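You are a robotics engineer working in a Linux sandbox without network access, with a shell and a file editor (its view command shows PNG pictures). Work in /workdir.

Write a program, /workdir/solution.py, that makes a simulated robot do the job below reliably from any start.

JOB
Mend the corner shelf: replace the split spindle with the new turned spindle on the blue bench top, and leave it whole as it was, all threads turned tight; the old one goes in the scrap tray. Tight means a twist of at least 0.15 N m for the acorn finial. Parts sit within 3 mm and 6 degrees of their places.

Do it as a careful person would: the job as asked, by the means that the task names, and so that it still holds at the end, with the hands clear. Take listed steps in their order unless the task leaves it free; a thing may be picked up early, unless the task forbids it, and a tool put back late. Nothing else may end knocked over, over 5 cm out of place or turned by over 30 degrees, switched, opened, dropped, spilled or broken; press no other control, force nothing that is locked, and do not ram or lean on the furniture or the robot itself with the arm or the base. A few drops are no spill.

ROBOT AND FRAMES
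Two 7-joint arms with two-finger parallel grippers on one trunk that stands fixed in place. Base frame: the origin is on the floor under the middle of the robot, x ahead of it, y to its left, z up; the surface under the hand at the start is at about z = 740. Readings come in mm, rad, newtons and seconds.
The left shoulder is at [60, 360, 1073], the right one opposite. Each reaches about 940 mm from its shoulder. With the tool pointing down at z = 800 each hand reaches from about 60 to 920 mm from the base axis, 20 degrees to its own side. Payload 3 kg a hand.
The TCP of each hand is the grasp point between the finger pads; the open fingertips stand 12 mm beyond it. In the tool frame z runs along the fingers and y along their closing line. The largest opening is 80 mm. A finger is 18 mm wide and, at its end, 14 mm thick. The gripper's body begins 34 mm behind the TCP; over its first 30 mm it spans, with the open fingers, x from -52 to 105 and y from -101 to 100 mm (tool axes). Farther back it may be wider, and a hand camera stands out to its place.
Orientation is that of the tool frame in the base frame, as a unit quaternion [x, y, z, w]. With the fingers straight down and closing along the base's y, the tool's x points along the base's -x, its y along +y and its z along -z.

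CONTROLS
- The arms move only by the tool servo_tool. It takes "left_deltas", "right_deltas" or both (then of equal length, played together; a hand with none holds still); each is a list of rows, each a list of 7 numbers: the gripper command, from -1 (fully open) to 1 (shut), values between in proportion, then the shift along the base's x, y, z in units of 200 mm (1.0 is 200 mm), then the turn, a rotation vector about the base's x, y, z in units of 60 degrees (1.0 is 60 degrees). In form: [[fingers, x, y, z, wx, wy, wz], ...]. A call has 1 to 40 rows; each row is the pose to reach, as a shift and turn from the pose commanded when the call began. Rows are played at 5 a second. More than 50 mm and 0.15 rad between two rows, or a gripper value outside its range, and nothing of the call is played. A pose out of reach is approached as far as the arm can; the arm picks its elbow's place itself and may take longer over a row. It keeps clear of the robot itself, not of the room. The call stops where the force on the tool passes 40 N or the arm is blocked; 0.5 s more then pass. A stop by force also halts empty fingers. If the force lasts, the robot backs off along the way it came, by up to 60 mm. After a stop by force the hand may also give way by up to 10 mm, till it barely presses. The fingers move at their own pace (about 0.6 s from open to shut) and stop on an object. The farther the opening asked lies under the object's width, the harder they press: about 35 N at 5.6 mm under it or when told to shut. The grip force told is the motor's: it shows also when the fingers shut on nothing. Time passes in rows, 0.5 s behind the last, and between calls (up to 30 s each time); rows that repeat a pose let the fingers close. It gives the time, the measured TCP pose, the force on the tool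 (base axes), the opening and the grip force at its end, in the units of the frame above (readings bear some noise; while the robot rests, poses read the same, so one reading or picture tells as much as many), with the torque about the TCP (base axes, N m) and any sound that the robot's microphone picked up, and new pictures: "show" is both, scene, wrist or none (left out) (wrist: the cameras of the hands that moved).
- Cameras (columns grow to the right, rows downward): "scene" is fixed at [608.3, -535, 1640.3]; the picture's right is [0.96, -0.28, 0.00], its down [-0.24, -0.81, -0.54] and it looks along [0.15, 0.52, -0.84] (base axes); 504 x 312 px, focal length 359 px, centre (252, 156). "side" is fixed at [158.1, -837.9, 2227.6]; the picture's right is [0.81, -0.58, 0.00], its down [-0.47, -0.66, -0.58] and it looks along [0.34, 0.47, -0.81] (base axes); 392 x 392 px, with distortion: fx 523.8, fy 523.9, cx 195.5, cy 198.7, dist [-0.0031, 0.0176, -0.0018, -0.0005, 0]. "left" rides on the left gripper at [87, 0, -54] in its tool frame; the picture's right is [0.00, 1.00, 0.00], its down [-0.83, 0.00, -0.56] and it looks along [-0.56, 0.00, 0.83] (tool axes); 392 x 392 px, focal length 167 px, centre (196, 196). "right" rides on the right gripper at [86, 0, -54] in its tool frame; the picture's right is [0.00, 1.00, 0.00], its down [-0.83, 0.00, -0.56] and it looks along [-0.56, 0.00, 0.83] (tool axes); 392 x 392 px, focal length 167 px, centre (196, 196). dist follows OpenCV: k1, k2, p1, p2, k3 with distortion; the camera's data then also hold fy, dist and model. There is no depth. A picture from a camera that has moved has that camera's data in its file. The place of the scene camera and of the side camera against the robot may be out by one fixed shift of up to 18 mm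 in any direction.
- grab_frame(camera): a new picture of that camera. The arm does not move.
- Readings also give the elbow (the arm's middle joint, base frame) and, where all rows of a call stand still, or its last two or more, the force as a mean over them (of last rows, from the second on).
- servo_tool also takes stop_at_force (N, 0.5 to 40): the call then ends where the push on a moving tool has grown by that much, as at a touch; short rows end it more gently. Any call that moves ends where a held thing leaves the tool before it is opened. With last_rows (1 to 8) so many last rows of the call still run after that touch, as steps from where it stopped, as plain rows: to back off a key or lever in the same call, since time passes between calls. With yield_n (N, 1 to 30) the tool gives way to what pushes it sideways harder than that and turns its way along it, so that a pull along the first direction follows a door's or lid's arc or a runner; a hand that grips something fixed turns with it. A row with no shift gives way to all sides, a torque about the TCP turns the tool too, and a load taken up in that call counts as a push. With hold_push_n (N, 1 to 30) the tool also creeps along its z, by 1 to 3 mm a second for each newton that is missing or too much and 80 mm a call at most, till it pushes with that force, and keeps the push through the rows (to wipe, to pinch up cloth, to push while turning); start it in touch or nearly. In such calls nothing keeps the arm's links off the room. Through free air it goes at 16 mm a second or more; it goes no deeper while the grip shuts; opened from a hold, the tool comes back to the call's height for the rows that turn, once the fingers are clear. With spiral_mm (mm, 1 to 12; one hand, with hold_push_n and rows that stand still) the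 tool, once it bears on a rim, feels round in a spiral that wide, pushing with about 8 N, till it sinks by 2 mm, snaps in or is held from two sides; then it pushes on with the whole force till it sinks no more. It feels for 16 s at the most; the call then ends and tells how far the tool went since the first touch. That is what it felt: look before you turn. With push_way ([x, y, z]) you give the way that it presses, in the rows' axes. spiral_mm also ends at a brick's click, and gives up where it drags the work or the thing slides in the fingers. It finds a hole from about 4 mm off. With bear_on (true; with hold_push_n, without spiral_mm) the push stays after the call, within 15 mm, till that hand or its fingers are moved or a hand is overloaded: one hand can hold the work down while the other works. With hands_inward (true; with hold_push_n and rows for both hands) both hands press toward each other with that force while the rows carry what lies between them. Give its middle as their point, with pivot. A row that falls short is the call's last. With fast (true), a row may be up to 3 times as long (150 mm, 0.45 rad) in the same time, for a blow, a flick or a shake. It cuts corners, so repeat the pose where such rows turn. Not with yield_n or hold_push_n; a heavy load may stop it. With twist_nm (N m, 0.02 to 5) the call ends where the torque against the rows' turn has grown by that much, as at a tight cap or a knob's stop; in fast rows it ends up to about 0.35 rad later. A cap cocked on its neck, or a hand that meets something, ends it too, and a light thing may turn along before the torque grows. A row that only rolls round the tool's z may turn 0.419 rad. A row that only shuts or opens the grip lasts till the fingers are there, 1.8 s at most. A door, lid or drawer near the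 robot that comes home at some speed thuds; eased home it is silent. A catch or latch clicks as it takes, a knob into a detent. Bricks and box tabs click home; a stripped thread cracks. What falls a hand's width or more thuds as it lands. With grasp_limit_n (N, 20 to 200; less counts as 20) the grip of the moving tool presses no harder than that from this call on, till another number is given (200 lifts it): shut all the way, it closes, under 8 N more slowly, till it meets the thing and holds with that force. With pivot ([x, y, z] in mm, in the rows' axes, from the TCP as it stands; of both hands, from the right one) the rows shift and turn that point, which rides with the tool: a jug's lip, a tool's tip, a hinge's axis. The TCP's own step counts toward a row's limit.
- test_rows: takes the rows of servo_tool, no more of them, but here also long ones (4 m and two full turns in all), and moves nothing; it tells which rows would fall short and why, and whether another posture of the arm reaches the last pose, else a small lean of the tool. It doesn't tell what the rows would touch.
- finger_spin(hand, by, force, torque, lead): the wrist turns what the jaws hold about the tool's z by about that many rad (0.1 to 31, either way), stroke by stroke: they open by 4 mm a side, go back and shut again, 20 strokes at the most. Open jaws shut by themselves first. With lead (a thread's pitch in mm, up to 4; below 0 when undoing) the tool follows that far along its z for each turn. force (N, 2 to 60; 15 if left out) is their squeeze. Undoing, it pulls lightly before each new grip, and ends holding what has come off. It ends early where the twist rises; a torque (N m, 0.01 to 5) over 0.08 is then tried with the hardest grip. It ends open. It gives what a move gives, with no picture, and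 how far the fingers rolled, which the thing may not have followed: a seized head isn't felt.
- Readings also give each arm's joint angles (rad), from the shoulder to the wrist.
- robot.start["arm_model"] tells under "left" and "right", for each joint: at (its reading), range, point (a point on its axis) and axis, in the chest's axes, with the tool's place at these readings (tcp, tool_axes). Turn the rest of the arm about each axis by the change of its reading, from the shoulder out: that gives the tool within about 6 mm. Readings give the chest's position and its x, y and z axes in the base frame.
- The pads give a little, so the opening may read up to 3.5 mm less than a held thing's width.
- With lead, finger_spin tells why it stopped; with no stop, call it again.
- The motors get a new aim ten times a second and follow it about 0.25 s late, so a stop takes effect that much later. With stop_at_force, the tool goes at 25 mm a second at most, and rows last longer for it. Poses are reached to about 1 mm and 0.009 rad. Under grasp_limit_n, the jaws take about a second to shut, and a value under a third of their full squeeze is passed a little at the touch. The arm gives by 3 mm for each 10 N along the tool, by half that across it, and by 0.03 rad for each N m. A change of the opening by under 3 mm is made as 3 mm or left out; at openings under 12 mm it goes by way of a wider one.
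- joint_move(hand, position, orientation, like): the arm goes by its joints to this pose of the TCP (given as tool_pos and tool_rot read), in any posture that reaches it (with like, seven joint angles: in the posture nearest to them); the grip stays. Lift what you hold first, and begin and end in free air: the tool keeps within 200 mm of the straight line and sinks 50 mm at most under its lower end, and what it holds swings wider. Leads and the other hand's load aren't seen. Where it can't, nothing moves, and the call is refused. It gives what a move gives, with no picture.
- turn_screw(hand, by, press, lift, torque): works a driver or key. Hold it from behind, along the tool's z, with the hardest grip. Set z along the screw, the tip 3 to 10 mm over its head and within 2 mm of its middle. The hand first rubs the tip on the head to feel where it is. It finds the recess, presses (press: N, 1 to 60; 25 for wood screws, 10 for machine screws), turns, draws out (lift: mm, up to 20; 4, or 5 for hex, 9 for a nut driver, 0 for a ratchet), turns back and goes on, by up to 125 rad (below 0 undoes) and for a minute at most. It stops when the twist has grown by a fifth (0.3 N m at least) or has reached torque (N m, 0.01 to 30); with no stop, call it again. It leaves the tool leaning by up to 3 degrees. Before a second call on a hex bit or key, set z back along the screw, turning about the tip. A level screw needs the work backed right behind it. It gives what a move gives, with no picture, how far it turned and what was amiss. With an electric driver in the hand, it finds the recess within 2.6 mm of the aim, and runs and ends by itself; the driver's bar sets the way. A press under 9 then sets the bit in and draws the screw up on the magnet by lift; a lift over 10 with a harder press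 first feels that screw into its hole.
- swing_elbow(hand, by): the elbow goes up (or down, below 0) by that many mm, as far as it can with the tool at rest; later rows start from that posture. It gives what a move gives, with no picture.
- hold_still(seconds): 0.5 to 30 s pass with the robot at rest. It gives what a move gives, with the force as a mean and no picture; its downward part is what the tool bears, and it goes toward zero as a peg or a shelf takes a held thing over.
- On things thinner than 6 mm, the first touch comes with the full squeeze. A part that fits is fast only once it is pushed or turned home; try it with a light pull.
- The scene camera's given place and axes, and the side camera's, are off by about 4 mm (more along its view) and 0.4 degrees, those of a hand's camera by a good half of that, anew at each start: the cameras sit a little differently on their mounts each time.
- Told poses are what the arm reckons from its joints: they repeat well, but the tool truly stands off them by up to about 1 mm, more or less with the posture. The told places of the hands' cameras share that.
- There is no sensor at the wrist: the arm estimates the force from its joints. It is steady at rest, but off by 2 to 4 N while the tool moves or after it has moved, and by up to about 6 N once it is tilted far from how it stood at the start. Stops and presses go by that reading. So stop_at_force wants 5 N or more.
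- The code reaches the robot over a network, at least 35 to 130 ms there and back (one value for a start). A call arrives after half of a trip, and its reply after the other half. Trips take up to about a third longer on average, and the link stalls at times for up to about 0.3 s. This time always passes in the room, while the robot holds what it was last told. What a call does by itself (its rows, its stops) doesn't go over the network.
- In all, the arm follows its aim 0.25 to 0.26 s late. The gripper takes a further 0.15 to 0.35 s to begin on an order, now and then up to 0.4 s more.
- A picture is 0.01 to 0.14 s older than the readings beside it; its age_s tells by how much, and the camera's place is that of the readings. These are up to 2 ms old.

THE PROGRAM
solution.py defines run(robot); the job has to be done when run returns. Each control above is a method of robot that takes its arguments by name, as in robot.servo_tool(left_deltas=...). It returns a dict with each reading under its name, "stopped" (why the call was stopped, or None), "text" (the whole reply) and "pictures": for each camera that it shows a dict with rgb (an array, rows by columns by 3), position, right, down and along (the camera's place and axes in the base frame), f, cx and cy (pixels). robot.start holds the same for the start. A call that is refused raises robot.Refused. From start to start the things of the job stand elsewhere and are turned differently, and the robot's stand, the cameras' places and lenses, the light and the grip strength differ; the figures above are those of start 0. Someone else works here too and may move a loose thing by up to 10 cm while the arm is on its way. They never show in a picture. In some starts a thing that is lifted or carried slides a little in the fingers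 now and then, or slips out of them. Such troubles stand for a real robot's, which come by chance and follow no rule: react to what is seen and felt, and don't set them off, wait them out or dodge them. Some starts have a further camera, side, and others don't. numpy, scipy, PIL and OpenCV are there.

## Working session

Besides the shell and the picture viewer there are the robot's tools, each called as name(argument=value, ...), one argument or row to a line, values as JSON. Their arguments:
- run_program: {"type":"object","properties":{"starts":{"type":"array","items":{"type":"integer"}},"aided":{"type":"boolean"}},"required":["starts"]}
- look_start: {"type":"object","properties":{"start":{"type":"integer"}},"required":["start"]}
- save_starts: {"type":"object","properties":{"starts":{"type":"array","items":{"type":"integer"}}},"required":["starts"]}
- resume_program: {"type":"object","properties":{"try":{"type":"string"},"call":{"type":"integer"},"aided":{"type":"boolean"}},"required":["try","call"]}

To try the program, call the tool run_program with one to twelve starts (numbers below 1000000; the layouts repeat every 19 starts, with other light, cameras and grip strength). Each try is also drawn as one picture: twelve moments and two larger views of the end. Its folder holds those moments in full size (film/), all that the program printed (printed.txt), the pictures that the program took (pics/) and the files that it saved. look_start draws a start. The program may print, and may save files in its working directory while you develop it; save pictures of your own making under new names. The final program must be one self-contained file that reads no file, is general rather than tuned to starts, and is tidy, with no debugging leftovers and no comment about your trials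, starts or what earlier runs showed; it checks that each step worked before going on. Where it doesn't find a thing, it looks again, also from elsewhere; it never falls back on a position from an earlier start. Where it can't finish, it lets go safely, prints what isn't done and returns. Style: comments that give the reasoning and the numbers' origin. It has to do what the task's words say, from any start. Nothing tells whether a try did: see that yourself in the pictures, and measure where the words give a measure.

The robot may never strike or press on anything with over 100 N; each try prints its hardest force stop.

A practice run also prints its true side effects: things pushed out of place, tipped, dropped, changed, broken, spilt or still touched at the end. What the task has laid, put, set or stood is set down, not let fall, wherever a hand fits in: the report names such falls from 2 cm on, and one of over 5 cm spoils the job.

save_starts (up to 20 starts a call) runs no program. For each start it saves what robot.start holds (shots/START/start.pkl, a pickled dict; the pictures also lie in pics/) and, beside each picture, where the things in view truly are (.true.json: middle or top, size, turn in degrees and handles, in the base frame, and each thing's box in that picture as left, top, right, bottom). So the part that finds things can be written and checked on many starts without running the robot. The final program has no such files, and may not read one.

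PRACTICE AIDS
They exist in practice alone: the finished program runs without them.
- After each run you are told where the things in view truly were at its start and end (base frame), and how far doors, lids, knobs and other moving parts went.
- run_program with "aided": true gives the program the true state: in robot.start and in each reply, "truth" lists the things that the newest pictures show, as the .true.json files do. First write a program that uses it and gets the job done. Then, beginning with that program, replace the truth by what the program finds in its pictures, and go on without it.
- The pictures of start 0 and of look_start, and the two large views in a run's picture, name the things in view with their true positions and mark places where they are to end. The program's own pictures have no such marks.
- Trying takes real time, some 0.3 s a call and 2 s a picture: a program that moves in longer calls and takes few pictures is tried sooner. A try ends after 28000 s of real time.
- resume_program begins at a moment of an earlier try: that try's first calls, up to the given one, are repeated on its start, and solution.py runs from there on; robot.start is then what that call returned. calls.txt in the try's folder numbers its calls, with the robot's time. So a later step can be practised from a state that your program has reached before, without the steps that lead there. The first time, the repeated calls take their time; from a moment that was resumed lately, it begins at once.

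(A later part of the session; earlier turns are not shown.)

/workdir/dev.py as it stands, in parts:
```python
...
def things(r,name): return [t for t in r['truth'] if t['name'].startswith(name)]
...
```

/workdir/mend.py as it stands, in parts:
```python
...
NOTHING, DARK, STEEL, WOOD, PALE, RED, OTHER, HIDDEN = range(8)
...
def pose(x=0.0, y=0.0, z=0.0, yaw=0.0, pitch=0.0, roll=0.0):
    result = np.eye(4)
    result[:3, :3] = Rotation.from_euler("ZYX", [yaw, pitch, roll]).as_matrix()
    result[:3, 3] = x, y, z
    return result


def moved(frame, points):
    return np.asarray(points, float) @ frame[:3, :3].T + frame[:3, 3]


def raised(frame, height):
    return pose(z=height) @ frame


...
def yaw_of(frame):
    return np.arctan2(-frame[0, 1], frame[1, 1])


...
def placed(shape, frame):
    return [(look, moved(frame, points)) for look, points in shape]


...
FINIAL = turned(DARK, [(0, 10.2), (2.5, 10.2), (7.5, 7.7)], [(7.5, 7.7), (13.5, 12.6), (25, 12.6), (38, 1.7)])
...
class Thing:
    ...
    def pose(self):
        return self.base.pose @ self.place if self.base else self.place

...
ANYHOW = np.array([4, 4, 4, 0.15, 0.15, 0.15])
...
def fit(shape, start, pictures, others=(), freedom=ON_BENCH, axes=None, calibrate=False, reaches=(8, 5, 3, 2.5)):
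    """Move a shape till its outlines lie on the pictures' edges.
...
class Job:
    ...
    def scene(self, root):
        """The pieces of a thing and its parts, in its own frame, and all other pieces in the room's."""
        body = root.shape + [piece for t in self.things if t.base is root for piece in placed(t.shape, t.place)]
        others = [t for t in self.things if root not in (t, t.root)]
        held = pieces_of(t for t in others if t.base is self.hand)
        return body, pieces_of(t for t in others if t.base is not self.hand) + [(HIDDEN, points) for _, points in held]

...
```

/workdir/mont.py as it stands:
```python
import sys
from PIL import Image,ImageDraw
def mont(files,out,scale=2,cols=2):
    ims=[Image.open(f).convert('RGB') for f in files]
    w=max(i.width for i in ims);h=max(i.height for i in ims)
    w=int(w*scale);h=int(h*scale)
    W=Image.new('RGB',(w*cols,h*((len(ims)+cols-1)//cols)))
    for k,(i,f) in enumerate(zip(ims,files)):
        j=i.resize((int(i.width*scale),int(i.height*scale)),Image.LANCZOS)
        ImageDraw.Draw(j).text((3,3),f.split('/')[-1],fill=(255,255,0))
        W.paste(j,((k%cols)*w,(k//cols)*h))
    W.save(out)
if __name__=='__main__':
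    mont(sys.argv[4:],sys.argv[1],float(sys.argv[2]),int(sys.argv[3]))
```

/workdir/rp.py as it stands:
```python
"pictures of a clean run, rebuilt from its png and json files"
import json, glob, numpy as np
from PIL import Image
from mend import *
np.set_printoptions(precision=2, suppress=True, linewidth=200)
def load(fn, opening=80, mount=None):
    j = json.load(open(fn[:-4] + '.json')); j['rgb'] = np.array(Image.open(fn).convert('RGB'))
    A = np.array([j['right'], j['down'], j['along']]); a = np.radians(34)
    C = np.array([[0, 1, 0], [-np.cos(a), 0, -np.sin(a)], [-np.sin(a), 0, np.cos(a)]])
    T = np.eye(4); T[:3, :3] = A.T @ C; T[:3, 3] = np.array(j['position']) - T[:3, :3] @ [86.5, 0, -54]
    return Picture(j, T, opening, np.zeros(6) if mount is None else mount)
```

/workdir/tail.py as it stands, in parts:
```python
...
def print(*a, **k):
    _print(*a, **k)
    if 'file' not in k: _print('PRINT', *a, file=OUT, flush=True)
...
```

View /workdir/runs/052_start401/film.png

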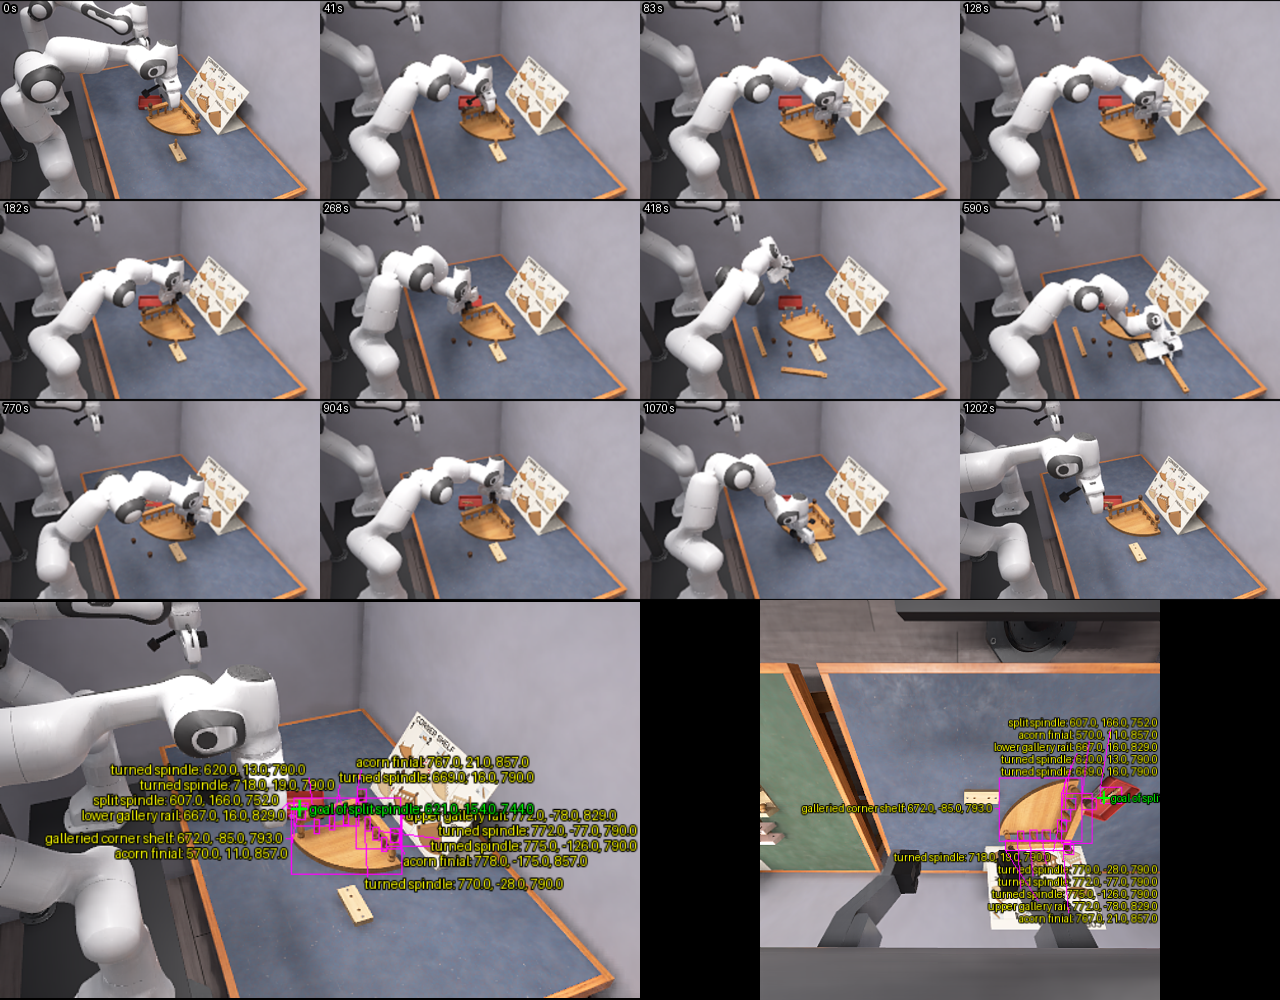

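run_program(
  starts=[412,413,414,415,416,417,418,50021,123457,777001,31337,900016],
)

```text
start 412: the program ran to its end; ended at 964 s after 440 calls; force stops 0; side effects: none; picture: runs/053_start412/film.png
truly, at the start (base frame, mm): galleried corner shelf middle [510.0, -259.0, 793.0], turned 158.0 degrees; turned spindle middle [596.0, -185.0, 790.0], turned 158.0 degrees; turned spindle middle [615.0, -460.0, 789.0], turned -90.0 degrees; turned spindle middle [505.0, -148.0, 790.0], turned 158.0 degrees; turned spindle middle [623.0, -250.0, 790.0], turned 158.0 degrees; turned spindle middle [604.0, -295.0, 790.0], turned 158.0 degrees; turned spindle middle [586.0, -341.0, 790.0], turned 158.0 degrees; lower gallery rail middle [549.0, -166.0, 829.0], turned 158.0 degrees; upper gallery rail middle [604.0, -297.0, 829.0], turned -112.0 degrees; acorn finial middle [642.0, -204.0, 857.0], turned 158.0 degrees; acorn finial middle [460.0, -129.0, 857.0], turned 158.0 degrees; acorn finial middle [567.0, -386.0, 857.0], turned 158.0 degrees; split spindle middle [551.0, -166.0, 790.0], turned 158.0 degrees; scrap tray top [615.0, 130.0, 744.0], turned -90.0 degrees; scrap tray middle [615.0, 130.0, 757.0], turned -90.0 degrees; shelf leaflet middle [873.0, -259.0, 873.0], turned -91.0 degrees
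truly, at the end (base frame, mm): galleried corner shelf middle [508.0, -260.0, 793.0], turned 158.0 degrees; turned spindle middle [594.0, -185.0, 790.0], turned 159.0 degrees; turned spindle middle [548.0, -167.0, 790.0], turned 141.0 degrees; turned spindle middle [503.0, -148.0, 790.0], turned 159.0 degrees; turned spindle middle [622.0, -249.0, 790.0], turned 158.0 degrees; turned spindle middle [603.0, -295.0, 790.0], turned 158.0 degrees; turned spindle middle [585.0, -341.0, 790.0], turned 158.0 degrees; lower gallery rail middle [546.0, -166.0, 829.0], turned 158.0 degrees; upper gallery rail middle [602.0, -297.0, 829.0], turned -112.0 degrees; acorn finial middle [640.0, -204.0, 857.0], turned 167.0 degrees; acorn finial middle [458.0, -130.0, 857.0], turned -126.0 degrees; acorn finial middle [566.0, -387.0, 857.0], turned -151.0 degrees; split spindle middle [610.0, 127.0, 752.0], turned 110.0 degrees; scrap tray top [615.0, 130.0, 744.0], turned -90.0 degrees
The shelf is mended.

start 413: the program ran to its end; ended at 969 s after 441 calls; force stops 0; side effects: none; picture: runs/053_start413/film.png
truly, at the start (base frame, mm): galleried corner shelf middle [639.0, 49.0, 793.0], turned 134.0 degrees; turned spindle middle [748.0, 82.0, 790.0], turned 134.0 degrees; turned spindle middle [615.0, -260.0, 789.0], turned -90.0 degrees; turned spindle middle [679.0, 153.0, 790.0], turned 134.0 degrees; turned spindle middle [747.0, 13.0, 790.0], turned 134.0 degrees; turned spindle middle [712.0, -22.0, 790.0], turned 134.0 degrees; turned spindle middle [676.0, -56.0, 790.0], turned 134.0 degrees; lower gallery rail middle [712.0, 119.0, 829.0], turned 134.0 degrees; upper gallery rail middle [710.0, -23.0, 829.0], turned -136.0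 degrees; acorn finial middle [782.0, 47.0, 857.0], turned 134.0 degrees; acorn finial middle [645.0, 188.0, 857.0], turned 134.0 degrees; acorn finial middle [641.0, -90.0, 857.0], turned 134.0 degrees; split spindle middle [714.0, 118.0, 790.0], turned 134.0 degrees; scrap tray top [615.0, 330.0, 744.0], turned -90.0 degrees; scrap tray middle [615.0, 330.0, 757.0], turned -90.0 degrees; shelf leaflet middle [942.0, 31.0, 873.0], turned -94.0 degrees
truly, at the end (base frame, mm): galleried corner shelf middle [636.0, 49.0, 793.0], turned 135.0 degrees; turned spindle middle [744.0, 83.0, 790.0], turned 135.0 degrees; turned spindle middle [709.0, 119.0, 790.0], turned -97.0 degrees; turned spindle middle [674.0, 153.0, 790.0], turned 135.0 degrees; turned spindle middle [743.0, 14.0, 790.0], turned 135.0 degrees; turned spindle middle [708.0, -21.0, 790.0], turned 134.0 degrees; turned spindle middle [674.0, -56.0, 790.0], turned 134.0 degrees; lower gallery rail middle [707.0, 120.0, 829.0], turned 135.0 degrees; upper gallery rail middle [707.0, -22.0, 829.0], turned -135.0 degrees; acorn finial middle [779.0, 48.0, 857.0], turned 165.0 degrees; acorn finial middle [640.0, 188.0, 857.0], turned -174.0 degrees; acorn finial middle [639.0, -90.0, 857.0], turned 58.0 degrees; split spindle middle [609.0, 316.0, 752.0], turned -20.0 degrees; scrap tray top [616.0, 331.0, 744.0], turned -90.0 degrees
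The shelf is mended.

start 414: the program ran to its end; ended at 998 s after 459 calls; force stops 0; side effects: none; picture: runs/053_start414/film.png
truly, at the start (base frame, mm): galleried corner shelf middle [709.0, -65.0, 793.0], turned 69.0 degrees; turned spindle middle [784.0, -150.0, 790.0], turned 69.0 degrees; turned spindle middle [665.0, -310.0, 789.0], turned -90.0 degrees; turned spindle middle [820.0, -59.0, 790.0], turned 69.0 degrees; turned spindle middle [721.0, -178.0, 790.0], turned 69.0 degrees; turned spindle middle [675.0, -160.0, 790.0], turned 69.0 degrees; turned spindle middle [629.0, -142.0, 790.0], turned 69.0 degrees; lower gallery rail middle [803.0, -103.0, 829.0], turned 69.0 degrees; upper gallery rail middle [673.0, -159.0, 829.0], turned 159.0 degrees; acorn finial middle [766.0, -196.0, 857.0], turned 69.0 degrees; acorn finial middle [838.0, -13.0, 857.0], turned 69.0 degrees; acorn finial middle [583.0, -124.0, 857.0], turned 69.0 degrees; split spindle middle [802.0, -104.0, 790.0], turned 69.0 degrees; scrap tray top [665.0, 280.0, 744.0], turned -90.0 degrees; scrap tray middle [665.0, 280.0, 757.0], turned -90.0 degrees
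truly, at the end (base frame, mm): galleried corner shelf middle [707.0, -67.0, 793.0], turned 69.0 degrees; turned spindle middle [784.0, -151.0, 790.0], turned 69.0 degrees; turned spindle middle [801.0, -105.0, 790.0], turned -121.0 degrees; turned spindle middle [818.0, -59.0, 790.0], turned 69.0 degrees; turned spindle middle [720.0, -180.0, 790.0], turned 69.0 degrees; turned spindle middle [674.0, -162.0, 790.0], turned 69.0 degrees; turned spindle middle [628.0, -145.0, 790.0], turned 69.0 degrees; lower gallery rail middle [802.0, -103.0, 829.0], turned 69.0 degrees; upper gallery rail middle [673.0, -162.0, 829.0], turned 159.0 degrees; acorn finial middle [767.0, -197.0, 857.0], turned 124.0 degrees; acorn finial middle [836.0, -13.0, 857.0], turned 61.0 degrees; acorn finial middle [582.0, -128.0, 857.0], turned 46.0 degrees; split spindle middle [659.0, 277.0, 752.0], turned 120.0 degrees; scrap tray top [666.0, 281.0, 744.0], turned -90.0 degrees
Trying to fit the lower rail: the lower rail slipped out of the fingers
The shelf is mended.

start 415: the program ran to its end; ended at 1040 s after 480 calls; force stops 0; side effects: none; picture: runs/053_start415/film.png
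truly, at the start (base frame, mm): galleried corner shelf middle [467.0, -102.0, 793.0], turned 98.0 degrees; turned spindle middle [574.0, -138.0, 790.0], turned 98.0 degrees; turned spindle middle [615.0, -260.0, 789.0], turned -90.0 degrees; turned spindle middle [560.0, -41.0, 790.0], turned 98.0 degrees; turned spindle middle [533.0, -194.0, 790.0], turned 98.0 degrees; turned spindle middle [484.0, -201.0, 790.0], turned 98.0 degrees; turned spindle middle [435.0, -208.0, 790.0], turned 98.0 degrees; lower gallery rail middle [567.0, -88.0, 829.0], turned 98.0 degrees; upper gallery rail middle [482.0, -202.0, 829.0], turned -172.0 degrees; acorn finial middle [582.0, -187.0, 857.0], turned 98.0 degrees; acorn finial middle [553.0, 8.0, 857.0], turned 98.0 degrees; acorn finial middle [387.0, -216.0, 857.0], turned 98.0 degrees; split spindle middle [567.0, -89.0, 790.0], turned 98.0 degrees; scrap tray top [562.0, 165.0, 744.0], turned 99.0 degrees; scrap tray middle [562.0, 165.0, 757.0], turned 99.0 degrees
truly, at the end (base frame, mm): galleried corner shelf middle [464.0, -105.0, 793.0], turned 98.0 degrees; turned spindle middle [571.0, -142.0, 790.0], turned 99.0 degrees; turned spindle middle [564.0, -93.0, 790.0], turned -80.0 degrees; turned spindle middle [557.0, -45.0, 790.0], turned 97.0 degrees; turned spindle middle [530.0, -198.0, 790.0], turned 98.0 degrees; turned spindle middle [481.0, -205.0, 790.0], turned 97.0 degrees; turned spindle middle [432.0, -211.0, 790.0], turned 97.0 degrees; lower gallery rail middle [564.0, -91.0, 829.0], turned 98.0 degrees; upper gallery rail middle [479.0, -205.0, 829.0], turned -172.0 degrees; acorn finial middle [579.0, -191.0, 857.0], turned -132.0 degrees; acorn finial middle [551.0, 4.0, 857.0], turned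 141.0 degrees; acorn finial middle [384.0, -218.0, 857.0], turned -93.0 degrees; split spindle middle [553.0, 153.0, 751.0], turned 80.0 degrees; scrap tray top [562.0, 166.0, 744.0], turned 99.0 degrees
Trying to take off the corner finial: the corner finial slipped out of the fingers
The shelf is mended.

start 416: the program ran to its end; ended at 1020 s after 463 calls; force stops 0; side effects: none; picture: runs/053_start416/film.png
truly, at the start (base frame, mm): galleried corner shelf middle [443.0, -137.0, 793.0], turned 87.0 degrees; turned spindle middle [541.0, -195.0, 790.0], turned 87.0 degrees; turned spindle middle [615.0, -360.0, 789.0], turned -90.0 degrees; turned spindle middle [546.0, -96.0, 790.0], turned 87.0 degrees; turned spindle middle [489.0, -241.0, 790.0], turned 87.0 degrees; turned spindle middle [440.0, -239.0, 790.0], turned 87.0 degrees; turned spindle middle [391.0, -236.0, 790.0], turned 87.0 degrees; lower gallery rail middle [544.0, -143.0, 829.0], turned 87.0 degrees; upper gallery rail middle [438.0, -239.0, 829.0], turned 177.0 degrees; acorn finial middle [539.0, -244.0, 857.0], turned 87.0 degrees; acorn finial middle [549.0, -47.0, 857.0], turned 87.0 degrees; acorn finial middle [342.0, -234.0, 857.0], turned 87.0 degrees; split spindle middle [544.0, -145.0, 790.0], turned 87.0 degrees; scrap tray top [648.0, 118.0, 744.0], turned 83.0 degrees; scrap tray middle [648.0, 118.0, 757.0], turned 83.0 degrees; shelf leaflet middle [863.0, -171.0, 873.0], turned -93.0 degrees
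truly, at the end (base frame, mm): galleried corner shelf middle [445.0, -153.0, 793.0], turned 91.0 degrees; turned spindle middle [547.0, -203.0, 790.0], turned 89.0 degrees; turned spindle middle [546.0, -153.0, 790.0], turned -71.0 degrees; turned spindle middle [545.0, -104.0, 790.0], turned 88.0 degrees; turned spindle middle [498.0, -253.0, 790.0], turned 89.0 degrees; turned spindle middle [449.0, -254.0, 790.0], turned 86.0 degrees; turned spindle middle [400.0, -255.0, 790.0], turned 85.0 degrees; lower gallery rail middle [545.0, -151.0, 829.0], turned 91.0 degrees; upper gallery rail middle [447.0, -253.0, 829.0], turned -179.0 degrees; acorn finial middle [548.0, -252.0, 857.0], turned 163.0 degrees; acorn finial middle [544.0, -55.0, 857.0], turned 140.0 degrees; acorn finial middle [351.0, -256.0, 857.0], turned -167.0 degrees; split spindle middle [644.0, 125.0, 752.0], turned -120.0 degrees; scrap tray top [647.0, 118.0, 744.0], turned 83.0 degrees
Trying to take off the third finial: the third finial still holds on to the shelf
The shelf is mended.

start 417: the program ran to its end; ended at 978 s after 433 calls; force stops 0; side effects: none; picture: runs/053_start417/film.png
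truly, at the start (base frame, mm): galleried corner shelf middle [572.0, -107.0, 793.0], turned 107.0 degrees; turned spindle middle [684.0, -127.0, 790.0], turned 107.0 degrees; turned spindle middle [715.0, -360.0, 789.0], turned -90.0 degrees; turned spindle middle [655.0, -33.0, 790.0], turned 107.0 degrees; turned spindle middle [652.0, -188.0, 790.0], turned 107.0 degrees; turned spindle middle [605.0, -203.0, 790.0], turned 107.0 degrees; turned spindle middle [558.0, -217.0, 790.0], turned 107.0 degrees; lower gallery rail middle [669.0, -78.0, 829.0], turned 107.0 degrees; upper gallery rail middle [603.0, -203.0, 829.0], turned -163.0 degrees; acorn finial middle [699.0, -174.0, 857.0], turned 107.0 degrees; acorn finial middle [640.0, 14.0, 857.0], turned 107.0 degrees; acorn finial middle [511.0, -232.0, 857.0], turned 107.0 degrees; split spindle middle [670.0, -80.0, 790.0], turned 107.0 degrees; scrap tray top [715.0, 230.0, 744.0], turned -90.0 degrees; scrap tray middle [715.0, 230.0, 757.0], turned -90.0 degrees
truly, at the end (base frame, mm): galleried corner shelf middle [568.0, -108.0, 793.0], turned 107.0 degrees; turned spindle middle [680.0, -127.0, 790.0], turned 107.0 degrees; turned spindle middle [665.0, -81.0, 790.0], turned -99.0 degrees; turned spindle middle [651.0, -33.0, 790.0], turned 107.0 degrees; turned spindle middle [647.0, -189.0, 790.0], turned 107.0 degrees; turned spindle middle [600.0, -204.0, 790.0], turned 107.0 degrees; turned spindle middle [553.0, -218.0, 790.0], turned 107.0 degrees; lower gallery rail middle [665.0, -79.0, 829.0], turned 107.0 degrees; upper gallery rail middle [598.0, -204.0, 829.0], turned -163.0 degrees; acorn finial middle [694.0, -175.0, 857.0], turned 147.0 degrees; acorn finial middle [637.0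, 14.0, 857.0], turned 156.0 degrees; acorn finial middle [506.0, -232.0, 857.0], turned -144.0 degrees; split spindle middle [718.0, 217.0, 751.0], turned 120.0 degrees; scrap tray top [716.0, 231.0, 744.0], turned -90.0 degrees
Trying to fit the upper rail: the upper rail slipped out of the fingers
The shelf is mended.

start 418: the program ran to its end; ended at 1118 s after 531 calls; force stops 0; side effects: none; picture: runs/053_start418/film.png
truly, at the start (base frame, mm): galleried corner shelf middle [727.0, -126.0, 793.0], turned 96.0 degrees; turned spindle middle [834.0, -166.0, 790.0], turned 96.0 degrees; turned spindle middle [715.0, -360.0, 789.0], turned -90.0 degrees; turned spindle middle [823.0, -68.0, 790.0], turned 96.0 degrees; turned spindle middle [790.0, -221.0, 790.0], turned 96.0 degrees; turned spindle middle [741.0, -226.0, 790.0], turned 96.0 degrees; turned spindle middle [692.0, -231.0, 790.0], turned 96.0 degrees; lower gallery rail middle [828.0, -115.0, 829.0], turned 96.0 degrees; upper gallery rail middle [739.0, -226.0, 829.0], turned -174.0 degrees; acorn finial middle [839.0, -215.0, 857.0], turned 96.0 degrees; acorn finial middle [818.0, -19.0, 857.0], turned 96.0 degrees; acorn finial middle [643.0, -236.0, 857.0], turned 96.0 degrees; split spindle middle [828.0, -117.0, 790.0], turned 96.0 degrees; scrap tray top [715.0, 230.0, 744.0], turned -90.0 degrees; scrap tray middle [715.0, 230.0, 757.0], turned -90.0 degrees
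truly, at the end (base frame, mm): galleried corner shelf middle [725.0, -128.0, 793.0], turned 96.0 degrees; turned spindle middle [831.0, -169.0, 790.0], turned 96.0 degrees; turned spindle middle [826.0, -120.0, 790.0], turned -108.0 degrees; turned spindle middle [821.0, -71.0, 790.0], turned 96.0 degrees; turned spindle middle [787.0, -223.0, 790.0], turned 95.0 degrees; turned spindle middle [738.0, -228.0, 790.0], turned 95.0 degrees; turned spindle middle [689.0, -233.0, 790.0], turned 95.0 degrees; lower gallery rail middle [826.0, -118.0, 829.0], turned 96.0 degrees; upper gallery rail middle [736.0, -228.0, 829.0], turned -174.0 degrees; acorn finial middle [836.0, -218.0, 857.0], turned 141.0 degrees; acorn finial middle [816.0, -22.0, 857.0], turned 131.0 degrees; acorn finial middle [640.0, -238.0, 857.0], turned 117.0 degrees; split spindle middle [709.0, 227.0, 752.0], turned -60.0 degrees; scrap tray top [716.0, 231.0, 744.0], turned -90.0 degrees
Trying to take off the lower rail: the lower rail slipped out of the fingers
The shelf is mended.

start 50021: the program ran to its end; ended at 914 s after 411 calls; force stops 0; side effects: none; picture: runs/053_start50021/film.png
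truly, at the start (base frame, mm): galleried corner shelf middle [510.0, -259.0, 793.0], turned 158.0 degrees; turned spindle middle [596.0, -185.0, 790.0], turned 158.0 degrees; turned spindle middle [615.0, -460.0, 789.0], turned -90.0 degrees; turned spindle middle [505.0, -147.0, 790.0], turned 158.0 degrees; turned spindle middle [623.0, -249.0, 790.0], turned 158.0 degrees; turned spindle middle [604.0, -295.0, 790.0], turned 158.0 degrees; turned spindle middle [586.0, -340.0, 790.0], turned 158.0 degrees; lower gallery rail middle [549.0, -165.0, 829.0], turned 158.0 degrees; upper gallery rail middle [604.0, -297.0, 829.0], turned -112.0 degrees; acorn finial middle [642.0, -204.0, 857.0], turned 158.0 degrees; acorn finial middle [460.0, -129.0, 857.0], turned 158.0 degrees; acorn finial middle [567.0, -386.0, 857.0], turned 158.0 degrees; split spindle middle [551.0, -166.0, 790.0], turned 158.0 degrees; scrap tray top [615.0, 130.0, 744.0], turned -90.0 degrees; scrap tray middle [615.0, 130.0, 757.0], turned -90.0 degrees; shelf leaflet middle [873.0, -259.0, 873.0], turned -91.0 degrees
truly, at the end (base frame, mm): galleried corner shelf middle [510.0, -261.0, 793.0], turned 157.0 degrees; turned spindle middle [597.0, -188.0, 790.0], turned 158.0 degrees; turned spindle middle [552.0, -169.0, 790.0], turned -60.0 degrees; turned spindle middle [506.0, -150.0, 790.0], turned 158.0 degrees; turned spindle middle [623.0, -253.0, 790.0], turned 157.0 degrees; turned spindle middle [604.0, -298.0, 790.0], turned 157.0 degrees; turned spindle middle [585.0, -343.0, 790.0], turned 157.0 degrees; lower gallery rail middle [549.0, -168.0, 829.0], turned 157.0 degrees; upper gallery rail middle [603.0, -300.0, 829.0], turned -113.0 degrees; acorn finial middle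 [642.0, -207.0, 857.0], turned -169.0 degrees; acorn finial middle [461.0, -131.0, 857.0], turned -148.0 degrees; acorn finial middle [566.0, -389.0, 857.0], turned 173.0 degrees; split spindle middle [611.0, 135.0, 752.0], turned -110.0 degrees; scrap tray top [615.0, 130.0, 744.0], turned -90.0 degrees
The shelf is mended.

start 123457: the program ran to its end; ended at 960 s after 439 calls; force stops 0; side effects: none; picture: runs/053_start123457/film.png
truly, at the start (base frame, mm): galleried corner shelf middle [639.0, 49.0, 793.0], turned 134.0 degrees; turned spindle middle [748.0, 82.0, 790.0], turned 134.0 degrees; turned spindle middle [615.0, -260.0, 789.0], turned -90.0 degrees; turned spindle middle [679.0, 153.0, 790.0], turned 134.0 degrees; turned spindle middle [747.0, 13.0, 790.0], turned 134.0 degrees; turned spindle middle [712.0, -22.0, 790.0], turned 134.0 degrees; turned spindle middle [676.0, -56.0, 790.0], turned 134.0 degrees; lower gallery rail middle [712.0, 119.0, 829.0], turned 134.0 degrees; upper gallery rail middle [710.0, -23.0, 829.0], turned -136.0 degrees; acorn finial middle [782.0, 47.0, 857.0], turned 134.0 degrees; acorn finial middle [645.0, 188.0, 857.0], turned 134.0 degrees; acorn finial middle [641.0, -90.0, 857.0], turned 134.0 degrees; split spindle middle [714.0, 118.0, 790.0], turned 134.0 degrees; scrap tray top [615.0, 330.0, 744.0], turned -90.0 degrees; scrap tray middle [615.0, 330.0, 757.0], turned -90.0 degrees; shelf leaflet middle [942.0, 31.0, 873.0], turned -94.0 degrees
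truly, at the end (base frame, mm): galleried corner shelf middle [631.0, 43.0, 793.0], turned 134.0 degrees; turned spindle middle [739.0, 77.0, 790.0], turned 135.0 degrees; turned spindle middle [704.0, 112.0, 790.0], turned -97.0 degrees; turned spindle middle [670.0, 147.0, 790.0], turned 134.0 degrees; turned spindle middle [738.0, 7.0, 790.0], turned 134.0 degrees; turned spindle middle [703.0, -27.0, 790.0], turned 135.0 degrees; turned spindle middle [668.0, -62.0, 790.0], turned 134.0 degrees; lower gallery rail middle [703.0, 114.0, 829.0], turned 135.0 degrees; upper gallery rail middle [702.0, -28.0, 829.0], turned -136.0 degrees; acorn finial middle [774.0, 42.0, 857.0], turned 114.0 degrees; acorn finial middle [636.0, 183.0, 857.0], turned -162.0 degrees; acorn finial middle [633.0, -96.0, 857.0], turned 85.0 degrees; split spindle middle [610.0, 314.0, 752.0], turned 161.0 degrees; scrap tray top [615.0, 330.0, 744.0], turned -90.0 degrees
The shelf is mended.

start 777001: the program ran to its end; ended at 951 s after 445 calls; force stops 0; side effects: none; picture: runs/053_start777001/film.png
truly, at the start (base frame, mm): galleried corner shelf middle [709.0, -65.0, 793.0], turned 69.0 degrees; turned spindle middle [784.0, -150.0, 790.0], turned 69.0 degrees; turned spindle middle [665.0, -310.0, 789.0], turned -90.0 degrees; turned spindle middle [820.0, -58.0, 790.0], turned 69.0 degrees; turned spindle middle [721.0, -178.0, 790.0], turned 69.0 degrees; turned spindle middle [675.0, -160.0, 790.0], turned 69.0 degrees; turned spindle middle [629.0, -142.0, 790.0], turned 69.0 degrees; lower gallery rail middle [803.0, -102.0, 829.0], turned 69.0 degrees; upper gallery rail middle [673.0, -159.0, 829.0], turned 159.0 degrees; acorn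 finial middle [766.0, -196.0, 857.0], turned 69.0 degrees; acorn finial middle [838.0, -12.0, 857.0], turned 69.0 degrees; acorn finial middle [583.0, -124.0, 857.0], turned 69.0 degrees; split spindle middle [802.0, -104.0, 790.0], turned 69.0 degrees; scrap tray top [665.0, 280.0, 744.0], turned -90.0 degrees; scrap tray middle [665.0, 280.0, 757.0], turned -90.0 degrees
truly, at the end (base frame, mm): galleried corner shelf middle [705.0, -67.0, 793.0], turned 68.0 degrees; turned spindle middle [779.0, -153.0, 790.0], turned 69.0 degrees; turned spindle middle [798.0, -107.0, 790.0], turned -120.0 degrees; turned spindle middle [816.0, -61.0, 790.0], turned 69.0 degrees; turned spindle middle [715.0, -180.0, 790.0], turned 68.0 degrees; turned spindle middle [670.0, -161.0, 790.0], turned 68.0 degrees; turned spindle middle [624.0, -143.0, 790.0], turned 69.0 degrees; lower gallery rail middle [799.0, -104.0, 829.0], turned 68.0 degrees; upper gallery rail middle [668.0, -161.0, 829.0], turned 158.0 degrees; acorn finial middle [761.0, -199.0, 857.0], turned 122.0 degrees; acorn finial middle [835.0, -16.0, 857.0], turned 114.0 degrees; acorn finial middle [578.0, -125.0, 857.0], turned -125.0 degrees; split spindle middle [659.0, 277.0, 752.0], turned 120.0 degrees; scrap tray top [665.0, 280.0, 744.0], turned -90.0 degrees
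The shelf is mended.

start 31337: the program ran to its end; ended at 902 s after 410 calls; force stops 0; side effects: none; picture: runs/053_start31337/film.png
truly, at the start (base frame, mm): galleried corner shelf middle [631.0, -159.0, 793.0], turned -176.0 degrees; turned spindle middle [676.0, -54.0, 790.0], turned -176.0 degrees; turned spindle middle [615.0, -310.0, 789.0], turned -90.0 degrees; turned spindle middle [578.0, -61.0, 790.0], turned -176.0 degrees; turned spindle middle [729.0, -100.0, 790.0], turned -176.0 degrees; turned spindle middle [732.0, -149.0, 790.0], turned -176.0 degrees; turned spindle middle [736.0, -198.0, 790.0], turned -176.0 degrees; lower gallery rail middle [625.0, -58.0, 829.0], turned -176.0 degrees; upper gallery rail middle [732.0, -151.0, 829.0], turned -86.0 degrees; acorn finial middle [725.0, -51.0, 857.0], turned -176.0 degrees; acorn finial middle [529.0, -64.0, 857.0], turned -176.0 degrees; acorn finial middle [739.0, -247.0, 857.0], turned -176.0 degrees; split spindle middle [627.0, -58.0, 790.0], turned -176.0 degrees; scrap tray top [630.0, 94.0, 744.0], turned -151.0 degrees; scrap tray middle [630.0, 94.0, 757.0], turned -151.0 degrees; shelf leaflet middle [932.0, -116.0, 873.0], turned -80.0 degrees
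truly, at the end (base frame, mm): galleried corner shelf middle [627.0, -163.0, 793.0], turned -177.0 degrees; turned spindle middle [673.0, -59.0, 790.0], turned -177.0 degrees; turned spindle middle [623.0, -62.0, 790.0], turned -62.0 degrees; turned spindle middle [574.0, -65.0, 790.0], turned -177.0 degrees; turned spindle middle [724.0, -105.0, 790.0], turned -178.0 degrees; turned spindle middle [727.0, -154.0, 790.0], turned -178.0 degrees; turned spindle middle [731.0, -204.0, 790.0], turned -176.0 degrees; lower gallery rail middle [622.0, -62.0, 829.0], turned -176.0 degrees; upper gallery rail middle [727.0, -156.0, 829.0], turned -87.0 degrees; acorn finial middle [721.0, -56.0, 857.0], turned -177.0 degrees; acorn finial middle [525.0, -68.0, 857.0], turned -146.0 degrees; acorn finial middle [733.0, -253.0, 857.0], turned -144.0 degrees; split spindle middle [624.0, 101.0, 752.0], turned -140.0 degrees; scrap tray top [630.0, 94.0, 744.0], turned -151.0 degrees
The shelf is mended.

start 900016: the program ran to its end; ended at 915 s after 424 calls; force stops 0; side effects: none; picture: runs/053_start900016/film.png
truly, at the start (base frame, mm): galleried corner shelf middle [618.0, -114.0, 793.0], turned 162.0 degrees; turned spindle middle [699.0, -34.0, 790.0], turned 162.0 degrees; turned spindle middle [615.0, -360.0, 789.0], turned -90.0 degrees; turned spindle middle [605.0, -4.0, 790.0], turned 162.0 degrees; turned spindle middle [731.0, -96.0, 790.0], turned 162.0 degrees; turned spindle middle [715.0, -143.0, 790.0], turned 162.0 degrees; turned spindle middle [700.0, -190.0, 790.0], turned 162.0 degrees; lower gallery rail middle [650.0, -18.0, 829.0], turned 162.0 degrees; upper gallery rail middle [715.0, -145.0, 829.0],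 turned -108.0 degrees; acorn finial middle [746.0, -49.0, 857.0], turned 162.0 degrees; acorn finial middle [558.0, 11.0, 857.0], turned 162.0 degrees; acorn finial middle [685.0, -237.0, 857.0], turned 162.0 degrees; split spindle middle [652.0, -19.0, 790.0], turned 162.0 degrees; scrap tray top [615.0, 230.0, 744.0], turned -90.0 degrees; shelf leaflet middle [889.0, -193.0, 873.0], turned -89.0 degrees; scrap tray middle [615.0, 230.0, 757.0], turned -90.0 degrees
truly, at the end (base frame, mm): galleried corner shelf middle [615.0, -111.0, 793.0], turned 162.0 degrees; turned spindle middle [695.0, -30.0, 790.0], turned 163.0 degrees; turned spindle middle [648.0, -15.0, 790.0], turned -69.0 degrees; turned spindle middle [601.0, 0.0, 790.0], turned 163.0 degrees; turned spindle middle [727.0, -92.0, 790.0], turned 162.0 degrees; turned spindle middle [712.0, -139.0, 790.0], turned 162.0 degrees; turned spindle middle [697.0, -186.0, 790.0], turned 163.0 degrees; lower gallery rail middle [646.0, -14.0, 829.0], turned 162.0 degrees; upper gallery rail middle [711.0, -140.0, 829.0], turned -108.0 degrees; acorn finial middle [742.0, -45.0, 857.0], turned 130.0 degrees; acorn finial middle [554.0, 15.0, 857.0], turned 152.0 degrees; acorn finial middle [682.0, -233.0, 857.0], turned -131.0 degrees; split spindle middle [612.0, 235.0, 752.0], turned -100.0 degrees; scrap tray top [617.0, 230.0, 744.0], turned -90.0 degrees
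The shelf is mended.
```

```bash
cd /workdir && cat > /tmp/chk3.py <<'E'
import numpy as np,sys
E={412:[[508,-260],[594,-185],[548,-167],[503,-148],[622,-249],[603,-295],[585,-341],[546,-166],[602,-297],[640,-204],[458,-130],[566,-387]],
413:[[636,49],[744,83],[709,119],[674,153],[743,14],[708,-21],[674,-56],[707,120],[707,-22],[779,48],[640,188],[639,-90]],
414:[[707,-67],[784,-151],[801,-105],[818,-59],[720,-180],[674,-162],[628,-145],[802,-103],[673,-162],[767,-197],[836,-13],[582,-128]],
415:[[464,-105],[571,-142],[564,-93],[557,-45],[530,-198],[481,-205],[432,-211],[564,-91],[479,-205],[579,-191],[551,4],[384,-218]],
416:[[445,-153],[547,-203],[546,-153],[545,-104],[498,-253],[449,-254],[400,-255],[545,-151],[447,-253],[548,-252],[544,-55],[351,-256]],
417:[[568,-108],[680,-127],[665,-81],[651,-33],[647,-189],[600,-204],[553,-218],[665,-79],[598,-204],[694,-175],[637,14],[506,-232]],
418:[[725,-128],[831,-169],[826,-120],[821,-71],[787,-223],[738,-228],[689,-233],[826,-118],[736,-228],[836,-218],[816,-22],[640,-238]],
50021:[[510,-261],[597,-188],[552,-169],[506,-150],[623,-253],[604,-298],[585,-343],[549,-168],[603,-300],[642,-207],[461,-131],[566,-389]],
123457:[[631,43],[739,77],[704,112],[670,147],[738,7],[703,-27],[668,-62],[703,114],[702,-28],[774,42],[636,183],[633,-96]],
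777001:[[705,-67],[779,-153],[798,-107],[816,-61],[715,-180],[670,-161],[624,-143],[799,-104],[668,-161],[761,-199],[835,-16],[578,-125]],
31337:[[627,-163],[673,-59],[623,-62],[574,-65],[724,-105],[727,-154],[731,-204],[622,-62],[727,-156],[721,-56],[525,-68],[733,-253]],
900016:[[615,-111],[695,-30],[648,-15],[601,0],[727,-92],[712,-139],[697,-186],[646,-14],[711,-140],[742,-45],[554,15],[682,-233]]}
exec(''.join(open('/tmp/chk.py').readlines()[-7:]))
E
python /tmp/chk3.py; sed -n 88,135p runs/053_start416/calls.txt | cut -c1-150; ls runs/053_start416/pics | grep right.png | sed -n 10,40p | tr '\n' ' '
```

```text
412 max off 1.4 mm
413 max off 1.5 mm
414 max off 1.0 mm
415 max off 1.3 mm
416 max off 1.5 mm
417 max off 1.2 mm
418 max off 1.0 mm
50021 max off 1.1 mm
123457 max off 1.3 mm
777001 max off 1.9 mm
31337 max off 1.4 mm
900016 max off 1.0 mm
88 223.8 s servo_tool
89 223.9 s grab_frame
90 225.4 s servo_tool
91 226.8 s servo_tool
92 227.8 s servo_tool
93 230.0 s servo_tool
94 231.8 s servo_tool
95 231.9 s grab_frame
96 234.5 s servo_tool
97 236.8 s servo_tool
98 238.0 s servo_tool
99 240.1 s servo_tool
100 245.1 s servo_tool
101 249.1 s servo_tool
102 249.2 s grab_frame
103 250.1 s servo_tool
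104 251.1 s servo_tool
105 253.7 s servo_tool
106 254.6 s servo_tool
107 255.6 s servo_tool
108 256.6 s servo_tool
109 257.4 s servo_tool
110 259.1 s servo_tool
111 265.9 s servo_tool
112 273.3 s servo_tool
113 280.5 s servo_tool
114 288.1 s servo_tool
115 295.4 s servo_tool
116 302.6 s servo_tool
117 310.1 s servo_tool
118 314.3 s servo_tool
119 315.6 s servo_tool
120 316.9 s servo_tool
121 317.0 s grab_frame
122 318.9 s servo_tool
123 320.1 s servo_tool
124 321.4 s servo_tool
125 326.4 s servo_tool
126 330.8 s servo_tool
127 330.9 s grab_frame
128 331.8 s servo_tool
129 334.4 s servo_tool
130 335.3 s servo_tool
131 336.3 s servo_tool
132 337.3 s servo_tool
133 338.1 s servo_tool
134 339.8 s servo_tool
135 346.6 s servo_tool
024_right.png 040_right.png 042_right.png 045_right.png 047_right.png 051_right.png 079_right.png 084_right.png 093_right.png 116_right.png 123_right.png 131_right.png 154_right.png 161_right.png 174_right.png 178_right.png 186_right.png 188_right.png 190_right.png 198_right.png 205_right.png 215_right.png 223_right.png 230_right.png 236_right.png 238_right.png 247_right.png 253_right.png 255_right.png 261_right.png 264_right.png 
```

```bash
cd /workdir && P=runs/053_start416/pics; python mont.py pics/m1.png 1.3 3 $P/093_right.png $P/116_right.png $P/123_right.png $P/131_right.png $P/154_right.png $P/161_right.png; python - <<'E'
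from rp import *
for n in (84,93,116,123,131,154,161):
    p=load(f'runs/053_start416/pics/{n:03d}_right.png'); print(n,p.tool[:3,3],np.degrees(yaw_of(p.tool)))
E
grep -c . runs/053_start416/calls.txt; grep grab runs/053_start416/calls.txt | sed -n 10,30p | tr '\n' ';'
```

```text
84 [373.59 -25.31 922.34] -149.80954753872743
93 [ 571.43 -224.74  905.71] -94.59471230416267
116 [ 569.35 -224.02  876.72] -153.07621428290213
123 [449.61  24.28 922.61] -149.98361717782834
131 [581.64 -28.25 905.87] -76.79195770639329
154 [578.03 -26.02 876.48] -131.2295821643683
161 [578.72 -26.73 913.3 ] -76.60856392800825
463
32 46.1 s grab_frame;34 49.1 s grab_frame;36 52.5 s grab_frame;38 55.8 s grab_frame;41 64.8 s grab_frame;59 132.4 s grab_frame;64 138.6 s grab_frame;71 156.1 s grab_frame;89 223.9 s grab_frame;95 231.9 s grab_frame;102 249.2 s grab_frame;121 317.0 s grab_frame;127 330.9 s grab_frame;139 355.0 s grab_frame;143 360.5 s grab_frame;150 371.6 s grab_frame;152 376.6 s grab_frame;154 380.2 s grab_frame;162 389.9 s grab_frame;168 398.0 s grab_frame;177 418.5 s grab_frame;
```

View /workdir/pics/m1.png

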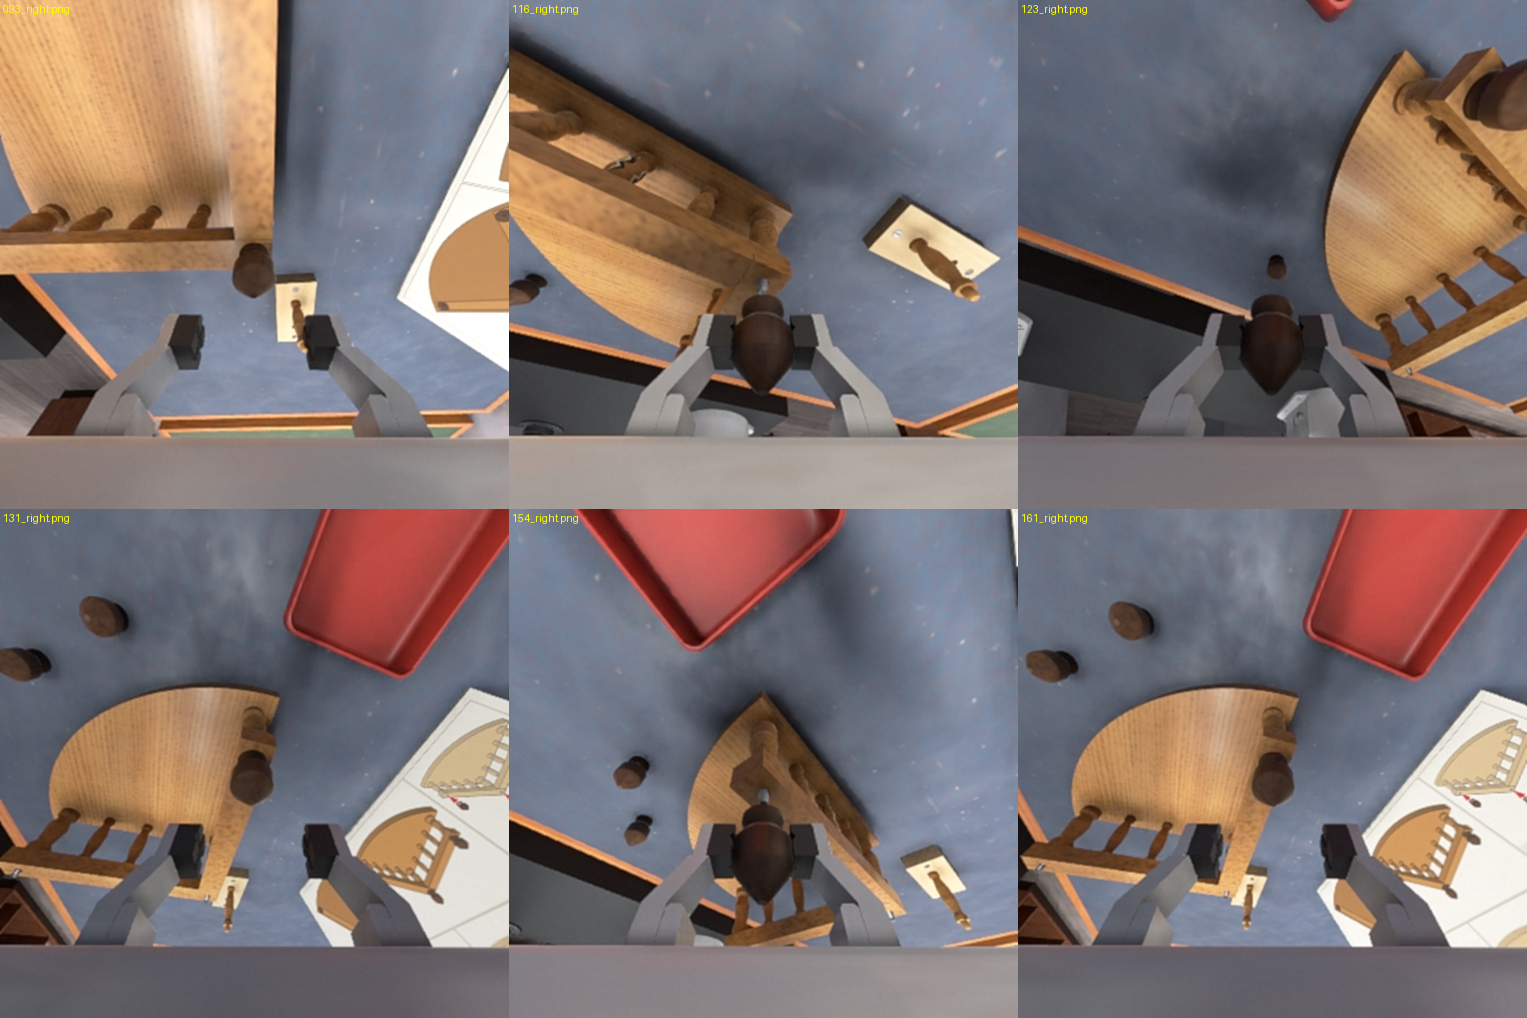

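```bash
cd /workdir && cat > t29.py <<'E'
from rp import *
P='runs/053_start416/pics/'
class R: start={}
j=Job(R); j.shelf.place=pose(571,-224,740,np.radians(88)); j.block.place=pose(615,-360,740,-np.pi/2); j.tray.place=pose(648,118,740,np.radians(83))
mount=np.zeros(6)
ps=[load(P+f'{n:03d}_right.png',80,mount) for n in (40,42,45,47)]
body,others=j.scene(j.shelf)
W,m=fit(body,j.shelf.pose,ps,others); W,m=fit(body,W,ps,others,calibrate=True); print(W[:3,3],np.degrees(yaw_of(W)),m,mount)
j.shelf.place=W
for f in j.finials[:2]: j.things.remove(f)
body,others=j.scene(j.shelf)
W,m=fit(body,j.shelf.pose,[load(P+'131_right.png',47,mount)],others); print(W[:3,3],np.degrees(yaw_of(W)),m); j.shelf.place=W
f=j.finials[2]; j.things.remove(f)
p=load(P+'154_right.png',24,mount)
body,others=j.scene(j.shelf); others+= [(HIDDEN,q) for _,q in placed(FINIAL,raised(f.pose,19))]
found,match=fit(body,raised(W,3),[p],others,ANYHOW*[1,1,2,.2,.2,.2]); print('free',((found-W)@f.place)[:3,3],match)
found,match=fit(body,W,[p],others); print('bench',((found-W)@f.place)[:3,3],match)
E
python t29.py; grep -l "still holds on" runs/*/printed.txt
```

```text
[ 572.3  -223.39  740.  ] 87.21143546223895 0.9600920951650038 [-0.26 -1.27 -1.61  0.    0.    0.  ]
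[ 570.73 -223.38  740.  ] 87.46489212390061 0.9075907590759076
free [ 0.86 -3.71  5.9 ] 0.9738372093023255
bench [-0.12  0.47 -0.  ] 0.9009009009009009
runs/053_start416/printed.txt
```

```bash
cd /workdir && cat > t30.py <<'E'
import pickle,glob,re,numpy as np
from mend import *
out=[]
for d in sorted(glob.glob('runs/0[345]*/fits.pkl')):
    run=d[:-9]; pos={}; last=None
    for l in open(run+'/out.txt'):
        if m:=re.match(r'\s+\.(\d+) \d+s r \d+ \[([^\]]*)\]',l): pos[int(m[1])+1]=[float(x) for x in m[2].split(',')]
    with open(d,'rb') as f:
        while True:
            try: F=pickle.load(f)
            except Exception: break
            if np.allclose(F[4],ANYHOW*[1,1,2,.2,.2,.2]) and F[0][0] in pos:
                p=[*pos[F[0][0]][:2],830]
                out.append((round(moved(F[8]@inv(raised(F[2],-3)),p)[2]-830,1),round(F[9],2),run[5:],F[0][0]))
z=np.array([o[0] for o in out]); print(len(z),z.mean().round(2),z.std().round(2),np.percentile(z,[1,10,50,90,99])); print([(float(a),float(b),c,d) for a,b,c,d in sorted(out)[-8:]])
E
python t30.py
```

```text
115 0.05 1.76 [-4.89  -1.1   -0.1    1.22   6.044]
[(2.5, 0.97, '049_start304', 120), (2.6, 0.94, '049_start313', 505), (2.9, 0.99, '051_start313', 119), (4.6, 0.97, '051_start304', 116), (5.6, 0.89, '051_start311', 107), (5.7, 0.93, '037_start235', 125), (6.1, 0.89, '041_start301', 107), (6.6, 0.94, '037_start254', 130)]
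```

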